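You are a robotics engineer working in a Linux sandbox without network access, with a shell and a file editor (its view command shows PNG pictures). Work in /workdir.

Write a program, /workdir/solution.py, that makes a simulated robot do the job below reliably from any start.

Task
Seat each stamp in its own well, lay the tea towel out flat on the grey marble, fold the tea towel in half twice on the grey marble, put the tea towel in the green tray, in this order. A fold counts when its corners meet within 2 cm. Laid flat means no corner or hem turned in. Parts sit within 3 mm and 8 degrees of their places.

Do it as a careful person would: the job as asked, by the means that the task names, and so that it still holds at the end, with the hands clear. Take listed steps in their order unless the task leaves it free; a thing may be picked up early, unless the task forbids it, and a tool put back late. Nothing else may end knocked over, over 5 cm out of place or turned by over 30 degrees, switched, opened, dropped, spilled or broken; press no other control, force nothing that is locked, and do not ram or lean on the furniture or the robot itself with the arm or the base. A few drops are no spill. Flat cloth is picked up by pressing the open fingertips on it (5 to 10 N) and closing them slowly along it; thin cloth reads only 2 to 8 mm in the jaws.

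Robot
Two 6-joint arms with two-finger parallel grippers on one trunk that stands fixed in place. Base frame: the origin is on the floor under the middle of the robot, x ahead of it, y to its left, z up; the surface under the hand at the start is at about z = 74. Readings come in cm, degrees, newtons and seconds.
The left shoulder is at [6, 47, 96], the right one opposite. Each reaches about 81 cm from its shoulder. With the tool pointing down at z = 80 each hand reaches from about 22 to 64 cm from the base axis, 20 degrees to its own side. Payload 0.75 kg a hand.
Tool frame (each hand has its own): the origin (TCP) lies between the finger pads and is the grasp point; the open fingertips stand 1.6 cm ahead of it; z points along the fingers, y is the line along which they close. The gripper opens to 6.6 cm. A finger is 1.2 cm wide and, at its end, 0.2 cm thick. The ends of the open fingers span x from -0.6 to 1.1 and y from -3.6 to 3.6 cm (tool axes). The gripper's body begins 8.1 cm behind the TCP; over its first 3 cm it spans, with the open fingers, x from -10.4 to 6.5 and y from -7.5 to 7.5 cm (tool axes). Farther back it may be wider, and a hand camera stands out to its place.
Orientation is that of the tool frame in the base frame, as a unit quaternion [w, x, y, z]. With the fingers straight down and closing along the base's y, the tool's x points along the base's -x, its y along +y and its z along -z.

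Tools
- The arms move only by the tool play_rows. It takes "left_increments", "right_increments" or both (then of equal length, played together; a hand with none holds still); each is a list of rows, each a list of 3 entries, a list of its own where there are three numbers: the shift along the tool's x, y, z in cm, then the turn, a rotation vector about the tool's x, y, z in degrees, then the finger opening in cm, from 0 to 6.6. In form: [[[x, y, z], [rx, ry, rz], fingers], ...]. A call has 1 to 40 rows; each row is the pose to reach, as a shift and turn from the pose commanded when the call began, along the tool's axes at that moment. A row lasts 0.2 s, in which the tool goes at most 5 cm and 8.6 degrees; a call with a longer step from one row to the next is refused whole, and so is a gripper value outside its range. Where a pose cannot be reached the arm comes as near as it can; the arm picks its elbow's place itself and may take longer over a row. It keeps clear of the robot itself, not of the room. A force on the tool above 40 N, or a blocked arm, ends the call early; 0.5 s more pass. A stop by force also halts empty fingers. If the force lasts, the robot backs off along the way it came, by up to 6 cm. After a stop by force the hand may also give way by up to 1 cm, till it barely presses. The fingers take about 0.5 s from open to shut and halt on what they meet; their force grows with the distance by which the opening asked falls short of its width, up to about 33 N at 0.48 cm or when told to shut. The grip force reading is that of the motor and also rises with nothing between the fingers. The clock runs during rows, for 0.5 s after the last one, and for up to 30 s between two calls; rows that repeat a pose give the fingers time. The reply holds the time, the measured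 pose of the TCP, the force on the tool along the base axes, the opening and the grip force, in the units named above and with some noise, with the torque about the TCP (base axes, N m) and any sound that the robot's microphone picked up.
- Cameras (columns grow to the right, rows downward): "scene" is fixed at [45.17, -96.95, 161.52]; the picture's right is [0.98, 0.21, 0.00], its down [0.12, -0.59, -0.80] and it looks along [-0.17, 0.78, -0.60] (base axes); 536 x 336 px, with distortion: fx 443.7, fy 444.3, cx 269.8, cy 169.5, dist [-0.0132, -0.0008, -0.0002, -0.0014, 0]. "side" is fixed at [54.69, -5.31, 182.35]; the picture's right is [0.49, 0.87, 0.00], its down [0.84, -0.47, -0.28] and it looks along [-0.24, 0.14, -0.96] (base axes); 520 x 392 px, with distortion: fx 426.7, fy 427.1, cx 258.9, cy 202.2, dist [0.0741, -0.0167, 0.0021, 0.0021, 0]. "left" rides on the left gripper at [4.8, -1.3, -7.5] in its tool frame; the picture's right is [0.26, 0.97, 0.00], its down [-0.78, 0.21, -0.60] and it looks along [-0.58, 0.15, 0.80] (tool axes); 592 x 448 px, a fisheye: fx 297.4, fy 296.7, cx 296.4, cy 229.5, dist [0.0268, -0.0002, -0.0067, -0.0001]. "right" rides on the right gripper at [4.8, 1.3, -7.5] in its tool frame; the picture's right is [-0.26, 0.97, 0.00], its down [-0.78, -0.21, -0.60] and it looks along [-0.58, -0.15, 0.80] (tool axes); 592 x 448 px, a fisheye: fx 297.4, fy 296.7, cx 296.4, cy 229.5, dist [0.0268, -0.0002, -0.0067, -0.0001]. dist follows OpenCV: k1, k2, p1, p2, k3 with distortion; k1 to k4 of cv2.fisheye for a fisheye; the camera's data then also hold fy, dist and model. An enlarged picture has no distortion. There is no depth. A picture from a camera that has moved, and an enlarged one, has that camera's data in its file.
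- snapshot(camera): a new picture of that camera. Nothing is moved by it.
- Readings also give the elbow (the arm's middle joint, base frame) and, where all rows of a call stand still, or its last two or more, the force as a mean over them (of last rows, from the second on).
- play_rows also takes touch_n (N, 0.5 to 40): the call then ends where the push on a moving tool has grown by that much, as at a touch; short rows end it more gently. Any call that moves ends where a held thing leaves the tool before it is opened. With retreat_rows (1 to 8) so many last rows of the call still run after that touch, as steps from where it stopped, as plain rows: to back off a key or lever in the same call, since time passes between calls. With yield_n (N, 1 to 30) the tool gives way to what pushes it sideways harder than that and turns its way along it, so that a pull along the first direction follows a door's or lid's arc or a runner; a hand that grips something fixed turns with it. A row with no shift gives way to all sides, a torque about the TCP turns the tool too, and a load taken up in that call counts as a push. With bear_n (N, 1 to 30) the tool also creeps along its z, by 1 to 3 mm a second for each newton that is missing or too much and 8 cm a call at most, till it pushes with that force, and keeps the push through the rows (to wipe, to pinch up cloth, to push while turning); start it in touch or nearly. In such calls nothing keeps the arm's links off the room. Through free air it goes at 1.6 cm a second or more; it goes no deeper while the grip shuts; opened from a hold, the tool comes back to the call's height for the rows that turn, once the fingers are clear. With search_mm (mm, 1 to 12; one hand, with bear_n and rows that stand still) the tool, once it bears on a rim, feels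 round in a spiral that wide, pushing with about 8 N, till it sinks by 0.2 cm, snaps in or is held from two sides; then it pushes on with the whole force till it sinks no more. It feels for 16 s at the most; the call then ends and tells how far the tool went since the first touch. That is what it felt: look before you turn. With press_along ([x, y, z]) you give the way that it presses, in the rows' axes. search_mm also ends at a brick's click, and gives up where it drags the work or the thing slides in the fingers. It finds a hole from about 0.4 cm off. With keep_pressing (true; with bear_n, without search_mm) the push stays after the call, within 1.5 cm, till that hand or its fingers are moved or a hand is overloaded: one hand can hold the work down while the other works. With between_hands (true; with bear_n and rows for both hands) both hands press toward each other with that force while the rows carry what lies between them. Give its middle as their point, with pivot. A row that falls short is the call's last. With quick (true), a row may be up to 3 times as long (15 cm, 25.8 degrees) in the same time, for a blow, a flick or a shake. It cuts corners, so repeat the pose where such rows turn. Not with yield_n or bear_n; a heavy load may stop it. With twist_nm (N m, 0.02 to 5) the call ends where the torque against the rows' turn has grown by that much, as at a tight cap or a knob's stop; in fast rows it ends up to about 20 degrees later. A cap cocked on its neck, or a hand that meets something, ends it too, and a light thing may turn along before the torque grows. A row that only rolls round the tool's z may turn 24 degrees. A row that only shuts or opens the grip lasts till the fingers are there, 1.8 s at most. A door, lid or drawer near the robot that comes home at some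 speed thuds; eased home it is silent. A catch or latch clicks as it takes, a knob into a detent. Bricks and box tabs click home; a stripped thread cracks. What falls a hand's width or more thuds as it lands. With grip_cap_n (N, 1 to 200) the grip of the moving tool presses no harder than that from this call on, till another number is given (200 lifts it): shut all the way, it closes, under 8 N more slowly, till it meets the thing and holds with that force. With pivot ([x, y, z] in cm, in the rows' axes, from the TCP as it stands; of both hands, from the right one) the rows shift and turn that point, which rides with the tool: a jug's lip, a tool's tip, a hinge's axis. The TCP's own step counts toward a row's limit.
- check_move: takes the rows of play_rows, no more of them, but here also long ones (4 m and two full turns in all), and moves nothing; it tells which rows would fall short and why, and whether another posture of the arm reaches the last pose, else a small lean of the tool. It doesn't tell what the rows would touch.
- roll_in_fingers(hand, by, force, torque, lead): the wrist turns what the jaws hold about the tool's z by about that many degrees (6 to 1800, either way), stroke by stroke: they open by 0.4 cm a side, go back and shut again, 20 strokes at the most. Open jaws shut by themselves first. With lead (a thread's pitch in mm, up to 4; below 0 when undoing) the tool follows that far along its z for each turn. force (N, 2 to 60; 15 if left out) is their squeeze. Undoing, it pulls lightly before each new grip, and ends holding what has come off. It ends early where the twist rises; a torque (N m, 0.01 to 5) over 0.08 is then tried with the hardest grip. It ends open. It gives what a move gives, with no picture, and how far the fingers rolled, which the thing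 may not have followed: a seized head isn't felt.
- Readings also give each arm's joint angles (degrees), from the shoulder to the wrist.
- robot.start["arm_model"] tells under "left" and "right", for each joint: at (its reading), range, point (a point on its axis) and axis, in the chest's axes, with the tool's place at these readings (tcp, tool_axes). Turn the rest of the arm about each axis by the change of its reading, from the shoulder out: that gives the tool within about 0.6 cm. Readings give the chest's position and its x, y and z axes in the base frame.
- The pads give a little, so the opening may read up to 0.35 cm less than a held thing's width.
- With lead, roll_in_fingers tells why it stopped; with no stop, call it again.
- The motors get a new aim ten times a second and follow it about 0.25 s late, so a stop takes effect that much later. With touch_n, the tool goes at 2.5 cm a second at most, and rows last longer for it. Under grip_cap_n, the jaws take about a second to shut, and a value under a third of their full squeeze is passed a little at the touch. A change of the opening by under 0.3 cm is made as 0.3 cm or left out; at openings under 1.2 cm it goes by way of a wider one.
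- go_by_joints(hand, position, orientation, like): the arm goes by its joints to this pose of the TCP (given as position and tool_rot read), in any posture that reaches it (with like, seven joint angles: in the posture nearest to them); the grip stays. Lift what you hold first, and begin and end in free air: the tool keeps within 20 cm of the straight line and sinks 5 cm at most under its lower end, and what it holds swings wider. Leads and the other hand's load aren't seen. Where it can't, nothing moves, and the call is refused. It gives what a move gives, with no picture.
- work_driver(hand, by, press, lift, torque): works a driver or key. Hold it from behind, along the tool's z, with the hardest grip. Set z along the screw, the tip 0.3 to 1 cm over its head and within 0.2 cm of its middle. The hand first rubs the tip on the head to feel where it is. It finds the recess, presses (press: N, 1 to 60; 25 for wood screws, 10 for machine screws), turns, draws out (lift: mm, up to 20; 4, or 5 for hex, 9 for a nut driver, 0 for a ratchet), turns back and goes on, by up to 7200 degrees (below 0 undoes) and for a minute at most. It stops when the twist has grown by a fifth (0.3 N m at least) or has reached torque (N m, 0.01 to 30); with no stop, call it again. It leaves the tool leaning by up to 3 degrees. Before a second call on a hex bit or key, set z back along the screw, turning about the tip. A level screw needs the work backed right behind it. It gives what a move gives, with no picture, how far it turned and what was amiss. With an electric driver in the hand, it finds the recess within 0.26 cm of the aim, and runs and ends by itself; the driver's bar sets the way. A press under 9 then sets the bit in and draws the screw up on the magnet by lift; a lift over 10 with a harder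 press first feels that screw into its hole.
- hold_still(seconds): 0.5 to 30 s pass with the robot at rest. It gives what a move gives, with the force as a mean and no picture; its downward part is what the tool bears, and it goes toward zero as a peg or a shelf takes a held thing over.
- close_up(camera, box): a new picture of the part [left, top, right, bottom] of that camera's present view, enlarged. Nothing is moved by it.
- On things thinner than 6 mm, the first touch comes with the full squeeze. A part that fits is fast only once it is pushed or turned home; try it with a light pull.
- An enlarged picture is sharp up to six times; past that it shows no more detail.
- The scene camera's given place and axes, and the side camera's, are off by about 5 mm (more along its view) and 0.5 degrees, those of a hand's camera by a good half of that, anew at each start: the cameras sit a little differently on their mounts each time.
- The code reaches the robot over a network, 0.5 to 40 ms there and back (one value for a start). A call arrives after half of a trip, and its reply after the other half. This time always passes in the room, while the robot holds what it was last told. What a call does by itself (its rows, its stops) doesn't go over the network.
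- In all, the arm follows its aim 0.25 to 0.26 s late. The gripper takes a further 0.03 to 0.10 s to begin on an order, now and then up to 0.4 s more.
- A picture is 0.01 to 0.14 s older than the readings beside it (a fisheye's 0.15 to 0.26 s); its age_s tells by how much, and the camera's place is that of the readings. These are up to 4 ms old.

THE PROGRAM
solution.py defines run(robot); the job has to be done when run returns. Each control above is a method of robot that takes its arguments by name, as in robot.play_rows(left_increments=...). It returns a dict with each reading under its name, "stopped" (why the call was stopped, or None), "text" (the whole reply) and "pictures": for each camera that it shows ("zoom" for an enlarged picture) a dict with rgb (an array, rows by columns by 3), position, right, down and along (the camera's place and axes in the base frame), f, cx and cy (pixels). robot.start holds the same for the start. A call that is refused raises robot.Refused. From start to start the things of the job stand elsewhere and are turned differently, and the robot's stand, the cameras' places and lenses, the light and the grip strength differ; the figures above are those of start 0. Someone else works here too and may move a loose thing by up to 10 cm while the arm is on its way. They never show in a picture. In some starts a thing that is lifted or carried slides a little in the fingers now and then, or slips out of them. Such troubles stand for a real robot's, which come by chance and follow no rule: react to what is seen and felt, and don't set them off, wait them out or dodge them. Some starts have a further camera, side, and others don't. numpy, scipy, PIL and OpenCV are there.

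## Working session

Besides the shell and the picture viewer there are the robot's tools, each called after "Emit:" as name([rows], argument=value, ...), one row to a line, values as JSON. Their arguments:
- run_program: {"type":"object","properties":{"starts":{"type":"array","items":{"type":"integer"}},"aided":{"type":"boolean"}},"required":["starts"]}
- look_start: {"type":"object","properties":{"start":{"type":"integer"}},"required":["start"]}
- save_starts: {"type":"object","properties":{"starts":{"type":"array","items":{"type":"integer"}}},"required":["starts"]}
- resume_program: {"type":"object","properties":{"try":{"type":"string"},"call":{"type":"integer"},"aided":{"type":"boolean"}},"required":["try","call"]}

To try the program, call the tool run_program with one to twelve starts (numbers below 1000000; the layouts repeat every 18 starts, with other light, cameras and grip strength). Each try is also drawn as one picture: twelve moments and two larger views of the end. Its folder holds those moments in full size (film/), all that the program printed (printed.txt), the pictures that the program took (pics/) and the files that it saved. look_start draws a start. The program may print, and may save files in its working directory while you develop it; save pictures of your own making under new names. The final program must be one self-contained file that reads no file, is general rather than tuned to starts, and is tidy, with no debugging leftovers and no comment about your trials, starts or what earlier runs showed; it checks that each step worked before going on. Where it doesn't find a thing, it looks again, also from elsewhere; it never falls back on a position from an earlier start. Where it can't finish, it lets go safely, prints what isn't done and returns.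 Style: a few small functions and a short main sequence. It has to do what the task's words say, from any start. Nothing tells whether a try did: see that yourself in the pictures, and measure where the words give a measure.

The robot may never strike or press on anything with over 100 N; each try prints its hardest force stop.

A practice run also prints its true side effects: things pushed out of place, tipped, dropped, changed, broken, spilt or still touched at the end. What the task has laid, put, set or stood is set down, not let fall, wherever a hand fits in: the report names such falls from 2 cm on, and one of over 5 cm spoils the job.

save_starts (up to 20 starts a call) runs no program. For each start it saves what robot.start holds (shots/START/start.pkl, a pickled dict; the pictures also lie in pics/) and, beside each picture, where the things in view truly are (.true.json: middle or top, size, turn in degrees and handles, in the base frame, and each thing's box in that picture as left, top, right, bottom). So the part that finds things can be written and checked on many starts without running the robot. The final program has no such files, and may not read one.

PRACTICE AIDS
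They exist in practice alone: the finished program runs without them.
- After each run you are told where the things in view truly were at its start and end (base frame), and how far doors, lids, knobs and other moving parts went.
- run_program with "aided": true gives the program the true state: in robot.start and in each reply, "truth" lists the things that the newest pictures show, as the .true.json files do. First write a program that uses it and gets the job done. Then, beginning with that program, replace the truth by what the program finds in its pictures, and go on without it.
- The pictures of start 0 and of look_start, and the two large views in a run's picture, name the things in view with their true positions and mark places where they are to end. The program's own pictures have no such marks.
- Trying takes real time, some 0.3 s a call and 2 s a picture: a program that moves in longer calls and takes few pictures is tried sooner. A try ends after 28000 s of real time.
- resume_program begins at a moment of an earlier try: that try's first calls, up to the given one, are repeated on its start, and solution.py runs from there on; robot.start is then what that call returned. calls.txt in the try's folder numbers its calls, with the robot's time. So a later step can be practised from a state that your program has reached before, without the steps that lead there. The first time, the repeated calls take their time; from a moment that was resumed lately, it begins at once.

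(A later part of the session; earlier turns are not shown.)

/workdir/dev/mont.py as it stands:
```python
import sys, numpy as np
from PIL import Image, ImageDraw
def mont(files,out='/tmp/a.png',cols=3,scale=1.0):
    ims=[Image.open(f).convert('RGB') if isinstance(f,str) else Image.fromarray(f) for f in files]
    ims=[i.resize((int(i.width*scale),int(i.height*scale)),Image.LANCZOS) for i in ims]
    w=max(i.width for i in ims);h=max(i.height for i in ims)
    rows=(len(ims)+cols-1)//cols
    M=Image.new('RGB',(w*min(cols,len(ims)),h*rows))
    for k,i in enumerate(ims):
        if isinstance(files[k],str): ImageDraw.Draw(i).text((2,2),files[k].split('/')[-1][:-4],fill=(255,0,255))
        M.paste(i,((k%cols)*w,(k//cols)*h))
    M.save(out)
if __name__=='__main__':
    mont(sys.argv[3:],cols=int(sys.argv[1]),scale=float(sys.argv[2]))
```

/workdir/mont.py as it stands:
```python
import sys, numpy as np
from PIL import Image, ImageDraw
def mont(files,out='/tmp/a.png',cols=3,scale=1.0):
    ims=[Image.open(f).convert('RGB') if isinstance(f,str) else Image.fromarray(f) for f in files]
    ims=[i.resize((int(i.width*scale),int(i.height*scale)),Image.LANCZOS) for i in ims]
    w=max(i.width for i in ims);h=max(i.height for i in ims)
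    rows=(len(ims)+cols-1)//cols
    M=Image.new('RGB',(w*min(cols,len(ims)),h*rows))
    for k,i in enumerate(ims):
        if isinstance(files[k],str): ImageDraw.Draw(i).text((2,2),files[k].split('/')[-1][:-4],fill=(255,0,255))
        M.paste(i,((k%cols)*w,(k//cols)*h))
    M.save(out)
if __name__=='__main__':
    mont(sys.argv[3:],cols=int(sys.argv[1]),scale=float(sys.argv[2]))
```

```bash
cd /workdir; for d in runs/051*; do echo == $d; cut -c1-230 $d/log.txt; done
```

```text
== runs/051_start13
[59s/82] find_tray (array([40.38, 47.58]), -4.830421447753906) None None
site {'marble': array([40.67, 15.33]), 'tray': array([40.38, 47.58]), 'tray_turn': -4.830421447753906, 'edge': np.float64(19.666666666666565), 'low': np.float64(-9.666666666667453), 'middle': np.float64(13.326041118282284)} {'name
CHECKPOINT site call 49 time 59.7
[66s/91] survey sides [22.88  9.1  25.65 12.98] misfit 16.23 15.32 hem -1 [0.57 0.29] [[40.6,2.8,74.1],[47.1,16.2,74.1],[35.8,28.5,74.1],[44.8,20.7,77.6]] 0.21 top 79.0
[71s/97] take_corner left False
[88s/138] pinch left spot [42.35  4.17] miss [ 0.27 -0.11  0.31] lean 1 w 2.8 gap 0.0 nearest c0 2.7
[89s/145] lift left False [0.0] [[41.3,1.9,74.1],[47.3,16.1,74.1],[35.8,28.5,74.1],[44.9,20.5,77.5]] 0.22 top 79.1
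[109s/202] pinch left spot [42.81  4.07] miss [0.22 0.01 0.47] lean 1 w 3.3 gap 0.07 nearest c0 3.8
[110s/208] lift left False [0.07] [[41.9,0.6,74.1],[47.5,15.1,74.1],[35.9,28.5,74.1],[44.9,19.1,77.4]] 0.22 top 78.5
[126s/246] pinch left spot [43.56  2.3 ] miss [-0.03 -0.13  0.5 ] lean 4 w 4.0 gap 0.0 nearest c0 3.7
[127s/251] lift left False [0.0] [[43.0,-1.6,74.1],[47.8,13.5,74.1],[37.9,30.8,74.1],[45.0,17.3,77.3]] 0.24 top 78.4
[128s/252] take_corner left False
[141s/272] pinch left spot [37.   29.17] miss [ 0.   -0.1   0.13] lean 0 w 4.0 gap 0.0 nearest c2 2.0
[142s/276] lift left False [0.0] [[43.0,-1.6,74.1],[47.8,13.5,74.1],[37.9,30.8,74.1],[45.0,17.3,77.3]] 0.24 top 78.4
the towel could not be picked up; starting anew
[154s/291] survey sides [28.44 10.94 27.53 11.73] misfit 14.82 11.75 hem 1 [0.32 0.35] [[43.0,-1.6,74.1],[47.8,13.5,74.1],[37.9,30.8,74.1],[45.0,17.3,77.3]] 0.24 top 78.4
[158s/297] take_corner left False
[173s/321] pinch left spot [37.29 29.24] miss [ 0.26 -0.13  0.1 ] lean 1 w 2.8 gap 0.76 nearest c2 1.8
[174s/324] lift left True [0.23] [[42.9,-1.3,74.1],[47.8,13.6,74.1],[38.9,30.6,76.7],[44.6,17.8,77.4]] 0.23 top 78.4
[174s/324] take_corner left True
[187s/367] trail 0 [[40.3,-0.2,74.1],[49.0,22.3,76.2],[45.1,23.6,104.8],[37.6,17.8,74.1]] 0.22 top 105.8
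[212s/442] pinch right spot [39.51  0.5 ] miss [0.11 0.32 0.24] lean 1 w 2.8 gap 0.81 nearest c0 1.6
[213s/447] lift right True [0.21] [[40.8,-0.4,74.1],[48.7,22.5,75.9],[45.2,23.6,104.5],[37.5,17.6,74.1]] 0.21 top 105.5
[213s/447] take_corner right True
[226s/484] stretch 50.9 [0.23, 0.21] [[27.8,-8.7,99.1],[29.2,24.5,85.4],[28.0,45.8,106.7],[25.5,5.4,93.9]] 0.13 top 108.4
[235s/515] lay [[48.6,-10.4,74.1],[27.3,22.0,74.1],[54.1,35.3,77.1],[36.4,-1.9,74.3]] 0.49 top 78.5
[238s/525] let_go left [[48.7,-10.4,74.1],[27.3,21.8,74.1],[55.3,35.4,74.1],[36.5,-1.9,74.3]] 0.51 top 78.5
[259s/594] pinch left spot [28.03 20.97] miss [ 0.42 -0.06  0.17] lean 1 w 2.8 gap 0.0 nearest c1 1.3
[260s/598] lift left False [0.0] [[48.9,-10.4,74.1],[26.3,21.2,74.1],[53.5,36.8,74.4],[36.7,-1.9,74.3]] 0.53 top 78.4
[277s/654] pinch left spot [27.47 20.57] miss [ 0.15 -0.1   0.15] lean 1 w 3.3 gap 0.25 nearest c1 1.2
[278s/658] lift left True [0.25] [[48.9,-10.4,74.1],[27.1,21.4,76.9],[51.4,37.0,74.1],[36.6,-1.9,74.3]] 0.52 top 78.2
[278s/658] take_corner left True
[288s/700] stretch 45.2 [0.25, 0.21] [[25.1,-3.6,100.8],[27.9,40.2,106.9],[31.5,26.6,83.4],[25.3,8.9,98.0]] 0.15 top 109.6
[297s/733] lay [[47.4,-8.1,74.4],[53.9,35.1,77.1],[27.4,25.2,74.2],[43.4,6.9,74.8]] 0.43 top 78.7
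[300s/744] let_go left [[47.5,-8.1,74.5],[52.1,34.7,74.2],[27.5,25.2,74.2],[43.4,6.8,74.8]] 0.43 top 78.7
[320s/808] pinch left spot [28.17 24.31] miss [0.23 0.2  0.13] lean 0 w 2.8 gap 0.21 nearest c2 0.7
[321s/811] lift left True [0.18] [[47.6,-8.4,74.6],[50.1,34.4,74.2],[28.7,25.0,76.9],[43.1,6.5,74.8]] 0.42 top 78.5
[321s/811] take_corner left True
[333s/861] stretch 50.5 [0.18, 0.21] [[26.8,-5.8,99.1],[32.5,24.1,95.0],[27.8,44.4,107.0],[25.3,9.8,100.3]] 0.14 top 111.0
[341s/903] lay [[47.9,-9.0,74.5],[35.4,25.7,74.6],[53.9,34.3,77.3],[45.0,7.6,76.6]] 0.32 top 78.7
[345s/914] let_go left [[48.1,-9.1,74.5],[35.4,25.7,74.7],[55.0,34.8,75.7],[45.0,7.6,76.6]] 0.32 top 78.7
[363s/995] pinch left spot [32.87 21.97] miss [ 0.01 -0.04  0.2 ] lean 1 w 2.8 gap 0.28 nearest c1 4.0
[364s/1001] lift left True [0.25] [[48.1,-9.1,74.5],[33.2,24.0,74.1],[53.4,35.2,75.6],[45.1,7.5,76.7]] 0.31 top 78.5
[364s/1001] take_corner left True
[368s/1014] let_go left right [[47.0,-8.6,74.5],[33.3,24.3,74.7],[53.5,35.4,75.5],[47.8,8.0,77.8]] 0.36 top 77.8
[375s/1024] survey sides [42.47 15.88 33.81 21.98] misfit 11.02 8.68 hem -1 [0.32 0.2 ] [[47.0,-8.6,74.5],[33.3,24.3,74.7],[53.5,35.4,75.5],[47.8,8.0,77.8]] 0.36 top 77.8
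[391s/1047] pinch left spot [47.45 -6.37] miss [ 0.49 -0.29  0.33] lean 27 w 2.8 gap 0.0 nearest c0 2.2
[392s/1050] lift left False [0.0] [[47.3,-8.4,74.5],[33.3,24.3,74.7],[53.4,35.4,75.5],[48.4,8.0,77.7]] 0.36 top 77.7
[416s/1088] pinch left spot [48.02 -6.25] miss [ 0.53 -0.5   0.31] lean 27 w 3.3 gap 0.14 nearest c0 2.0
[418s/1091] lift left False [0.0] [[47.4,-8.1,74.5],[33.3,24.3,74.7],[53.4,35.4,75.5],[49.0,7.9,77.8]] 0.37 top 77.8
[436s/1126] pinch left spot [48.96 -6.27] miss [ 0.64 -0.47  0.34] lean 29 w 4.0 gap 0.0 nearest c0 2.2
[438s/1130] lift left False [0.0] [[49.0,-8.7,74.5],[33.3,24.3,74.7],[53.4,35.4,75.5],[57.1,11.0,74.1]] 0.41 top 76.9
[439s/1132] take_corner left False
[451s/1161] pinch left spot [31.62 20.74] miss [ 0.17 -0.13  0.26] lean 1 w 2.8 gap 0.71 nearest c1 3.5
[452s/1168] lift left True [0.28] [[48.9,-8.4,74.5],[31.6,23.4,75.4],[50.7,36.0,75.6],[56.6,11.3,74.1]] 0.4 top 77.6
[452s/1168] take_corner left True
[464s/1225] trail 0 [[39.6,17.0,74.1],[43.6,23.5,103.5],[41.3,33.2,82.5],[40.9,-1.5,74.1]] 0.27 top 105.5
[488s/1324] pinch right spot [43.59 -1.72] miss [0.09 0.28 0.2 ] lean 3 w 2.8 gap 0.0 nearest c3 2.1
   note: 490.4 play_rows ['stopped in row 4 (right hand): the held thing left the tool; the commanded pose is now the measured one']
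[490s/1333] lift right False [0.0] [[39.6,17.0,74.1],[43.7,23.6,103.4],[42.8,33.3,82.3],[41.6,-1.9,74.2]] 0.27 top 105.4
[508s/1400] pinch right spot [44.3  -1.64] miss [-0.43  0.01  0.2 ] lean 4 w 3.3 gap 0.23 nearest c3 1.4
   note: 509.7 play_rows ['stopped in row 4 (right hand): the held thing left the tool; the commanded pose is now the measured one']
[510s/1407] lift right False [0.0] [[39.5,17.0,74.1],[43.7,23.5,103.3],[42.6,33.4,82.2],[42.5,-2.3,74.2]] 0.28 top 105.3
[523s/1457] pinch right spot [44.54 -1.74] miss [-0.62 -0.03  0.11] lean 3 w 4.0 gap 0.41 nearest c3 1.1
[524s/1465] lift right True [0.41] [[38.2,16.2,74.1],[43.7,23.5,103.2],[42.6,33.1,82.0],[43.3,-2.8,76.8]] 0.28 top 105.2
[524s/1465] take_corner right True
[537s/1522] stretch 51.2 [0.28, 0.39] [[29.4,8.1,87.9],[27.9,46.9,104.2],[26.7,29.6,88.6],[27.8,-8.1,107.3]] 0.14 top 108.7
[545s/1550] lay [[30.8,0.0,74.1],[53.0,36.4,76.8],[32.1,26.0,74.4],[54.2,-8.2,76.9]] 0.51 top 78.5
[548s/1561] let_go left [[30.9,-0.1,74.1],[51.0,36.9,75.4],[32.1,25.9,74.6],[54.3,-8.2,76.9]] 0.52 top 78.4
[562s/1603] pinch left spot [32.67 24.98] miss [ 0.27 -0.19  0.16] lean 1 w 2.8 gap 0.18 nearest c2 1.5
[564s/1607] lift left True [0.18] [[31.0,-0.3,74.1],[49.8,37.0,75.4],[32.9,26.1,77.4],[54.3,-8.2,76.8]] 0.51 top 78.2
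[564s/1607] take_corner left True
[572s/1640] stretch 42.6 [0.18, 0.39] [[28.7,14.5,93.4],[31.8,31.8,83.4],[27.5,37.6,107.5],[27.2,-7.7,107.3]] 0.13 top 109.0
[580s/1667] lay [[39.4,11.8,74.6],[30.7,30.9,75.1],[53.9,35.2,77.9],[53.7,-8.2,77.1]] 0.38 top 79.1
[584s/1674] let_go left right [[39.4,11.9,74.7],[30.8,30.9,75.1],[55.0,34.7,76.8],[53.1,-8.4,74.1]] 0.41 top 77.1
[591s/1682] survey sides [44.52 43.44  2.29 25.3 ] misfit 31.17 31.17 hem 1 [0.19 0.46] [[39.4,11.9,74.7],[30.8,30.9,75.1],[55.0,34.7,76.8],[53.1,-8.4,74.1]] 0.41 top 77.1
[605s/1705] pinch left spot [54.3 33.3] miss [ 0.15 -0.15  0.13] lean 0 w 2.8 gap 0.85 nearest c2 2.5
[606s/1708] lift left True [0.85] [[39.6,12.4,74.6],[31.6,31.4,75.0],[55.2,34.3,78.9],[53.1,-8.4,74.1]] 0.4 top 78.9
[606s/1708] take_corner left True
[619s/1750] pinch right spot [53.27 -5.39] miss [0.14 0.3  0.33] lean 15 w 2.8 gap 0.39 nearest c3 2.2
[620s/1754] lift right True [0.39] [[39.8,12.5,74.6],[32.1,31.7,75.0],[55.5,34.2,79.5],[51.5,-6.0,76.1]] 0.4 top 79.5
[620s/1754] take_corner right True
[627s/1783] stretch 40.1 [0.83, 0.39] [[27.0,10.5,95.3],[32.8,28.3,82.0],[28.3,34.9,108.4],[27.3,-8.6,106.5]] 0.13 top 109.6
[635s/1815] lay [[41.4,9.2,74.9],[31.1,28.4,74.9],[54.2,33.4,78.5],[53.8,-8.8,76.5]] 0.38 top 79.5
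[639s/1824] let_go left right [[41.4,9.1,74.9],[31.1,28.4,74.9],[54.3,32.6,77.4],[53.3,-9.7,74.6]] 0.4 top 77.4
FAILED Trouble('the towel could not be laid flat')
== runs/051_start2
[60s/85] find_tray (array([39.84, 56.76]), 11.888689041137695) None None
site {'marble': array([41.5, 25.5]), 'tray': array([39.84, 56.76]), 'tray_turn': 11.888689041137695, 'edge': np.float64(20.499999999999893), 'low': np.float64(0.4999999999990621), 'middle': np.float64(22.327891603791286)} {'name':
CHECKPOINT site call 49 time 60.7
FAILED Refused('it found no way there; nothing moved')
== runs/051_start8
[58s/83] find_tray (array([41.06, 36.09]), 1.569348931312561) None None
site {'marble': array([41.83,  5.17]), 'tray': array([41.06, 36.09]), 'tray_turn': 1.569348931312561, 'edge': np.float64(20.83333333333323), 'low': np.float64(-19.833333333333975), 'middle': np.float64(2.8339256183894825)} {'name'
CHECKPOINT site call 49 time 58.8
[65s/92] survey sides [23.29 12.27 22.99 14.96] misfit 15.24 15.24 hem 1 [0.27 0.29] [[38.2,-7.8,74.1],[41.7,5.4,74.1],[28.4,16.1,74.1],[32.7,9.0,77.0]] 0.21 top 80.0
[69s/98] take_corner left False
[72s/103] take_corner left False
[85s/127] pinch left spot [31.5 17.5] miss [ 0.17 -0.12  0.21] lean 1 w 4.0 gap 0.21 nearest c2 3.1
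[86s/131] lift left True [0.21] [[38.3,-7.8,74.1],[41.7,5.4,74.1],[28.7,18.8,75.0],[32.3,9.5,76.6]] 0.21 top 80.0
[98s/172] trail 0 [[42.1,3.2,74.4],[44.8,27.9,76.2],[40.4,23.5,103.9],[44.9,23.9,74.1]] 0.24 top 105.8
[118s/225] pinch right spot [43.86  6.82] miss [0.49 0.65 0.54] lean 24 w 2.8 gap 0.0 nearest c0 3.9
[120s/229] lift right False [0.0] [[41.2,5.0,74.4],[45.5,27.2,76.3],[40.6,23.5,103.9],[45.9,23.9,74.1]] 0.22 top 105.8
[139s/286] pinch right spot [45.92  5.14] miss [0.62 0.63 0.46] lean 22 w 3.3 gap 0.23 nearest c0 4.7
[141s/290] lift right True [0.23] [[42.8,3.6,74.3],[45.5,27.2,76.3],[40.6,23.5,103.8],[45.9,23.9,74.1]] 0.22 top 105.6
[141s/290] take_corner right True
[156s/337] stretch 50.4 [0.21, 0.23] [[30.1,-19.1,104.3],[29.3,14.9,85.8],[27.0,37.5,104.3],[27.5,1.6,90.5]] 0.11 top 108.1
[164s/365] lay [[54.5,-20.7,75.1],[35.0,11.4,74.1],[52.2,28.1,77.1],[32.3,-5.3,74.1]] 0.53 top 78.3
[168s/374] let_go left [[54.5,-20.7,75.1],[35.0,11.4,74.1],[52.7,26.4,77.5],[32.4,-5.3,74.1]] 0.55 top 78.4
[186s/425] pinch left spot [32.78 13.74] miss [ 0.21 -0.29  0.18] lean 1 w 2.8 gap 0.34 nearest c1 2.3
[187s/430] lift left True [0.34] [[54.4,-20.6,75.1],[34.6,12.0,76.3],[51.7,26.3,77.9],[32.9,-4.6,74.1]] 0.53 top 78.2
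[187s/430] take_corner left True
[195s/460] stretch 41.4 [0.32, 0.23] [[26.3,-19.2,104.5],[28.3,22.6,105.4],[29.8,23.8,82.0],[27.3,5.9,97.6]] 0.13 top 108.0
[203s/512] lay [[52.9,-20.4,74.9],[53.8,21.1,75.5],[30.5,23.3,74.1],[45.1,5.4,74.3]] 0.41 top 78.1
[207s/520] let_go left right [[52.1,-20.2,75.0],[53.3,21.0,74.2],[30.5,23.3,74.1],[45.6,5.5,74.3]] 0.43 top 76.1
[214s/532] survey sides [42.13  4.4  47.03 28.62] misfit 19.84 10.4 hem 1 [0.3  0.45] [[52.1,-20.2,75.0],[53.3,21.0,74.2],[30.5,23.3,74.1],[45.6,5.5,74.3]] 0.43 top 76.1
[233s/575] pinch left spot [55.97 22.63] miss [ 0.19 -0.17  0.46] lean 1 w 2.8 gap 0.4 nearest c1 2.3
[234s/578] lift left True [0.36] [[52.1,-20.3,74.8],[54.2,21.3,75.4],[31.6,24.1,74.1],[46.1,5.8,74.3]] 0.43 top 78.3
[234s/578] take_corner left True
[247s/621] trail 0 [[46.1,19.1,74.8],[44.9,20.9,103.1],[42.2,18.8,80.4],[38.0,11.5,74.5]] 0.16 top 106.2
[263s/674] pinch right spot [37.45 10.47] miss [0.1  0.81 0.46] lean 22 w 2.8 gap 0.25 nearest c3 1.0
[264s/680] lift right True [0.25] [[46.1,18.8,74.9],[45.0,21.0,103.1],[42.0,18.8,80.4],[37.2,11.7,75.1]] 0.15 top 106.1
[264s/680] take_corner right True
[281s/751] stretch 51.1 [0.34, 0.25] [[28.6,-1.2,88.8],[26.1,32.8,105.7],[31.0,18.4,89.2],[27.6,-17.1,105.3]] 0.17 top 108.4
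[289s/784] lay [[32.3,-7.5,74.6],[52.0,22.7,76.4],[31.6,14.8,74.5],[53.8,-17.3,75.4]] 0.51 top 78.2
[292s/794] let_go left [[32.3,-7.6,74.6],[52.5,22.5,76.4],[31.6,14.6,74.5],[53.9,-17.3,75.4]] 0.52 top 78.2
[305s/837] pinch left spot [33.11 13.73] miss [0.02 0.08 0.19] lean 1 w 2.8 gap 0.74 nearest c2 1.6
[307s/842] lift left True [0.21] [[32.4,-7.7,74.6],[50.8,22.7,76.1],[32.3,14.3,78.0],[54.0,-17.3,75.4]] 0.51 top 78.1
[307s/842] take_corner left True
   note: 316.4 play_rows ['stopped in row 1 (left hand): the held thing left the tool; the commanded pose is now the measured one']
[316s] stretch raised the arms were held up
the arms were held up; starting anew
[324s/914] let_go left right [[39.5,-18.9,74.6],[31.8,-1.3,74.1],[25.2,-2.1,74.8],[34.3,-10.5,77.0]] 0.21 top 80.1
[331s/925] survey sides [18.45 12.71 15.43 14.16] misfit 21.05 21.05 hem -1 [0.41 0.25] [[39.5,-18.9,74.6],[31.8,-1.3,74.1],[25.2,-2.1,74.8],[34.3,-10.5,77.0]] 0.21 top 80.1
[335s/932] take_corner left False
[351s/982] pinch left spot [33.72 -1.55] miss [-0.11 -0.29  0.36] lean 1 w 2.8 gap 0.0 nearest c1 0.6
[353s/989] lift left False [0.0] [[39.5,-19.0,74.7],[33.0,-1.5,74.1],[26.4,-1.3,75.3],[35.0,-10.6,76.8]] 0.21 top 80.0
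[365s/1020] pinch left spot [34.43 -1.98] miss [ 0.11 -0.16  0.46] lean 1 w 3.3 gap 0.0 nearest c1 0.5
[367s/1024] lift left False [0.0] [[39.4,-19.7,74.6],[34.6,-1.9,74.1],[28.3,-0.7,75.2],[35.8,-10.9,76.6]] 0.21 top 79.9
[386s/1064] pinch left spot [35.3  -2.17] miss [ 0.06 -0.03  0.49] lean 0 w 4.0 gap 0.87 nearest c1 0.5
[387s/1070] lift left True [0.21] [[39.4,-20.0,74.7],[35.7,-2.1,74.1],[30.1,-1.1,76.1],[37.2,-11.1,77.1]] 0.21 top 79.6
[387s/1070] take_corner left True
[399s/1108] trail 0 [[38.3,1.8,74.8],[48.0,20.1,83.0],[46.4,19.1,101.1],[45.3,17.5,74.1]] 0.16 top 105.8
[415s/1180] pinch right spot [38.19  4.18] miss [-0.07  0.17  0.33] lean 6 w 2.8 gap 0.46 nearest c0 2.3
[417s/1187] lift right True [0.15] [[38.9,2.7,77.8],[47.9,20.2,83.0],[46.6,19.1,101.1],[45.3,17.5,74.1]] 0.16 top 105.7
[417s/1187] take_corner right True
[431s/1258] stretch 51.1 [0.21, 0.15] [[28.6,-19.0,106.1],[26.5,18.4,91.0],[25.2,30.4,103.9],[29.1,1.3,84.8]] 0.14 top 108.1
[440s/1297] lay [[54.3,-19.7,77.5],[35.1,15.9,76.0],[49.3,20.7,76.5],[28.0,-3.7,74.1]] 0.51 top 78.0
[443s/1313] let_go left [[54.4,-19.8,77.5],[34.9,15.7,75.9],[50.0,20.5,77.0],[28.0,-3.7,74.1]] 0.53 top 77.7
[459s/1387] pinch left spot [38.27 17.89] miss [-0.2  -0.36  0.29] lean 1 w 2.8 gap 0.0 nearest c1 3.2
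[460s/1392] lift left False [0.0] [[54.4,-19.8,77.3],[35.4,15.7,75.9],[49.9,20.5,76.9],[28.1,-3.7,74.1]] 0.53 top 77.5
[473s/1445] pinch left spot [38.82 18.19] miss [0.25 0.19 0.29] lean 1 w 3.3 gap 0.23 nearest c1 3.7
[474s/1451] lift left True [0.23] [[54.4,-19.9,77.2],[35.9,16.2,76.1],[49.1,20.5,76.4],[28.1,-3.8,74.1]] 0.52 top 78.1
[474s/1451] take_corner left True
[483s/1483] stretch 43.4 [0.21, 0.15] [[28.4,-18.9,106.5],[25.8,23.8,105.3],[30.5,29.8,83.7],[30.0,-11.2,78.5]] 0.11 top 107.9
[491s/1509] lay [[54.5,-19.5,77.6],[51.0,21.2,77.2],[32.1,27.4,78.4],[24.6,-14.0,74.1]] 0.83 top 78.4
[494s/1517] let_go left [[54.6,-19.5,77.6],[51.2,21.5,76.1],[32.2,27.4,78.4],[24.6,-14.0,74.1]] 0.83 top 78.4
[498s/1529] take_corner left False
[503s/1537] let_go right [[54.5,-19.6,76.1],[51.2,21.5,76.1],[32.2,27.4,78.4],[24.7,-14.0,74.1]] 0.83 top 78.4
[509s/1545] survey sides [43.06 30.43 41.64 21.71] misfit 6.53 11.79 hem -1 [0.31 0.18] [[54.5,-19.6,76.1],[51.2,21.5,76.1],[32.2,27.4,78.4],[24.7,-14.0,74.1]] 0.83 top 78.4
[528s/1575] pinch left spot [55.47 22.97] miss [ 0.14 -0.14  0.49] lean 1 w 2.8 gap 0.25 nearest c1 3.9
[530s/1579] lift left True [0.25] [[54.5,-19.6,76.2],[51.7,21.6,77.1],[33.5,27.1,78.8],[24.7,-13.6,74.1]] 0.82 top 78.8
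[530s/1579] take_corner left True
[547s/1626] pinch right spot [ 53.93 -17.45] miss [0.16 0.36 0.15] lean 1 w 2.8 gap 0.78 nearest c0 2.9
[548s/1629] lift right True [0.17] [[53.9,-19.6,79.1],[51.9,21.4,77.7],[33.6,26.3,78.6],[25.7,-13.8,74.1]] 0.81 top 79.1
[548s/1629] take_corner right True
[557s/1657] stretch 43.0 [0.25, 0.17] [[28.7,-19.0,109.2],[25.4,23.8,105.8],[28.2,29.1,82.7],[29.6,-12.9,79.6]] 0.11 top 109.2
[565s/1686] lay [[54.9,-19.7,79.6],[50.5,22.0,76.4],[30.7,25.8,76.4],[26.2,-15.9,74.1]] 0.82 top 79.6
[569s/1696] let_go left [[55.0,-19.6,79.7],[50.8,21.5,76.1],[30.8,25.8,76.4],[26.3,-15.9,74.1]] 0.83 top 79.7
[577s/1721] take_corner left False
[581s/1727] let_go right [[55.8,-19.5,76.6],[50.8,21.5,76.1],[30.8,25.8,76.4],[26.3,-16.0,74.1]] 0.84 top 76.6
FAILED Trouble('the towel could not be laid flat')
```

```bash
cd /workdir; ls runs/051_start13/dbg/*.jpg | wc -l; python3 dev/mont.py 7 0.8 runs/051_start13/dbg/*.jpg
```

```text
29
```

View /tmp/a.png

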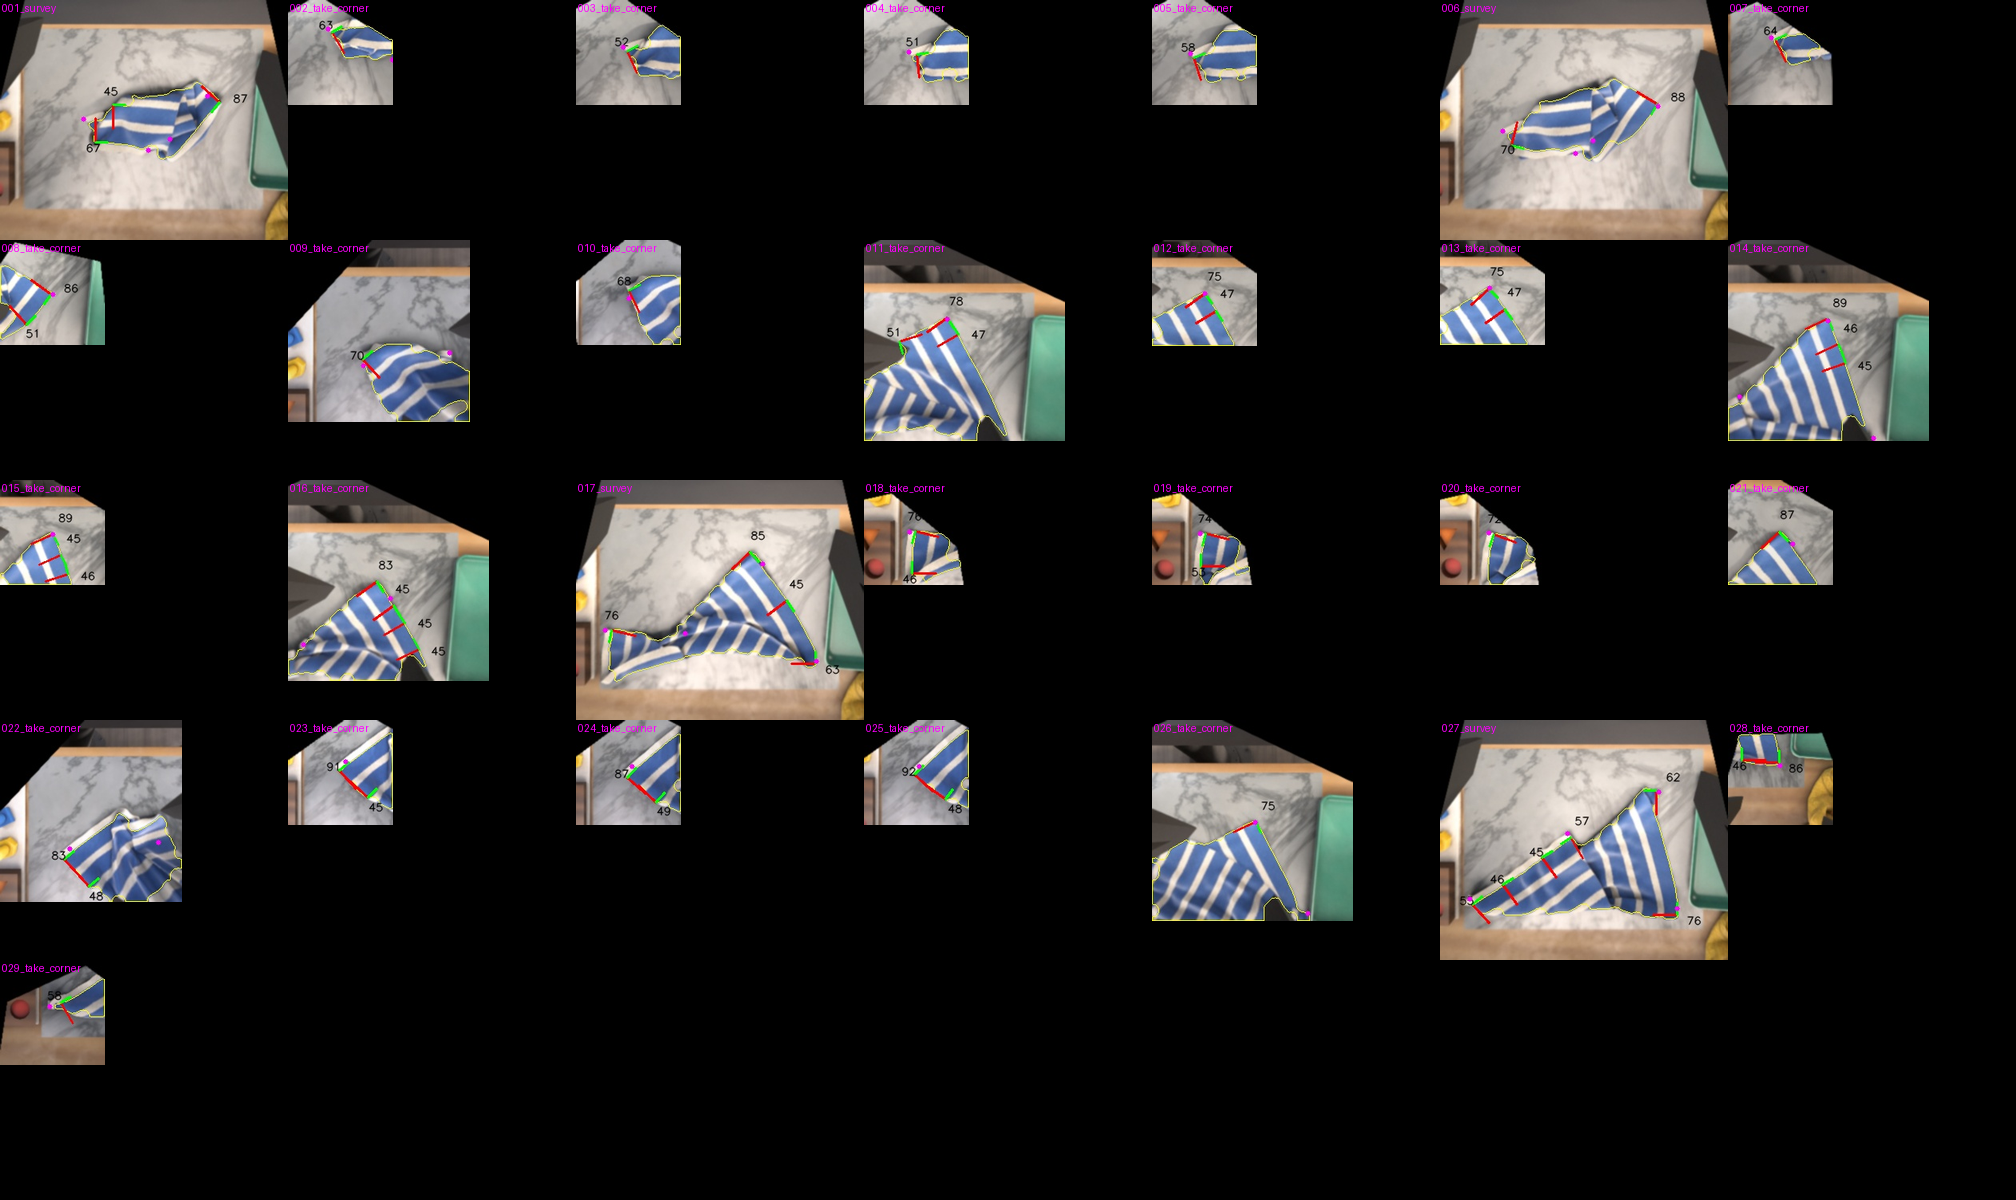

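```bash
cd /workdir; wc -l dev/src/*.py; nproc; free -g
```

```text
  424 dev/src/a_core.py
  154 dev/src/b_stampsee.py
  214 dev/src/c_stamps.py
  141 dev/src/d_clothsee.py
  280 dev/src/e_cloth.py
   70 dev/src/f_fold.py
 1283 total
2
               total        used        free      shared  buff/cache   available
Mem:               3           0           3           0           0           3
Swap:              0           0           0
```

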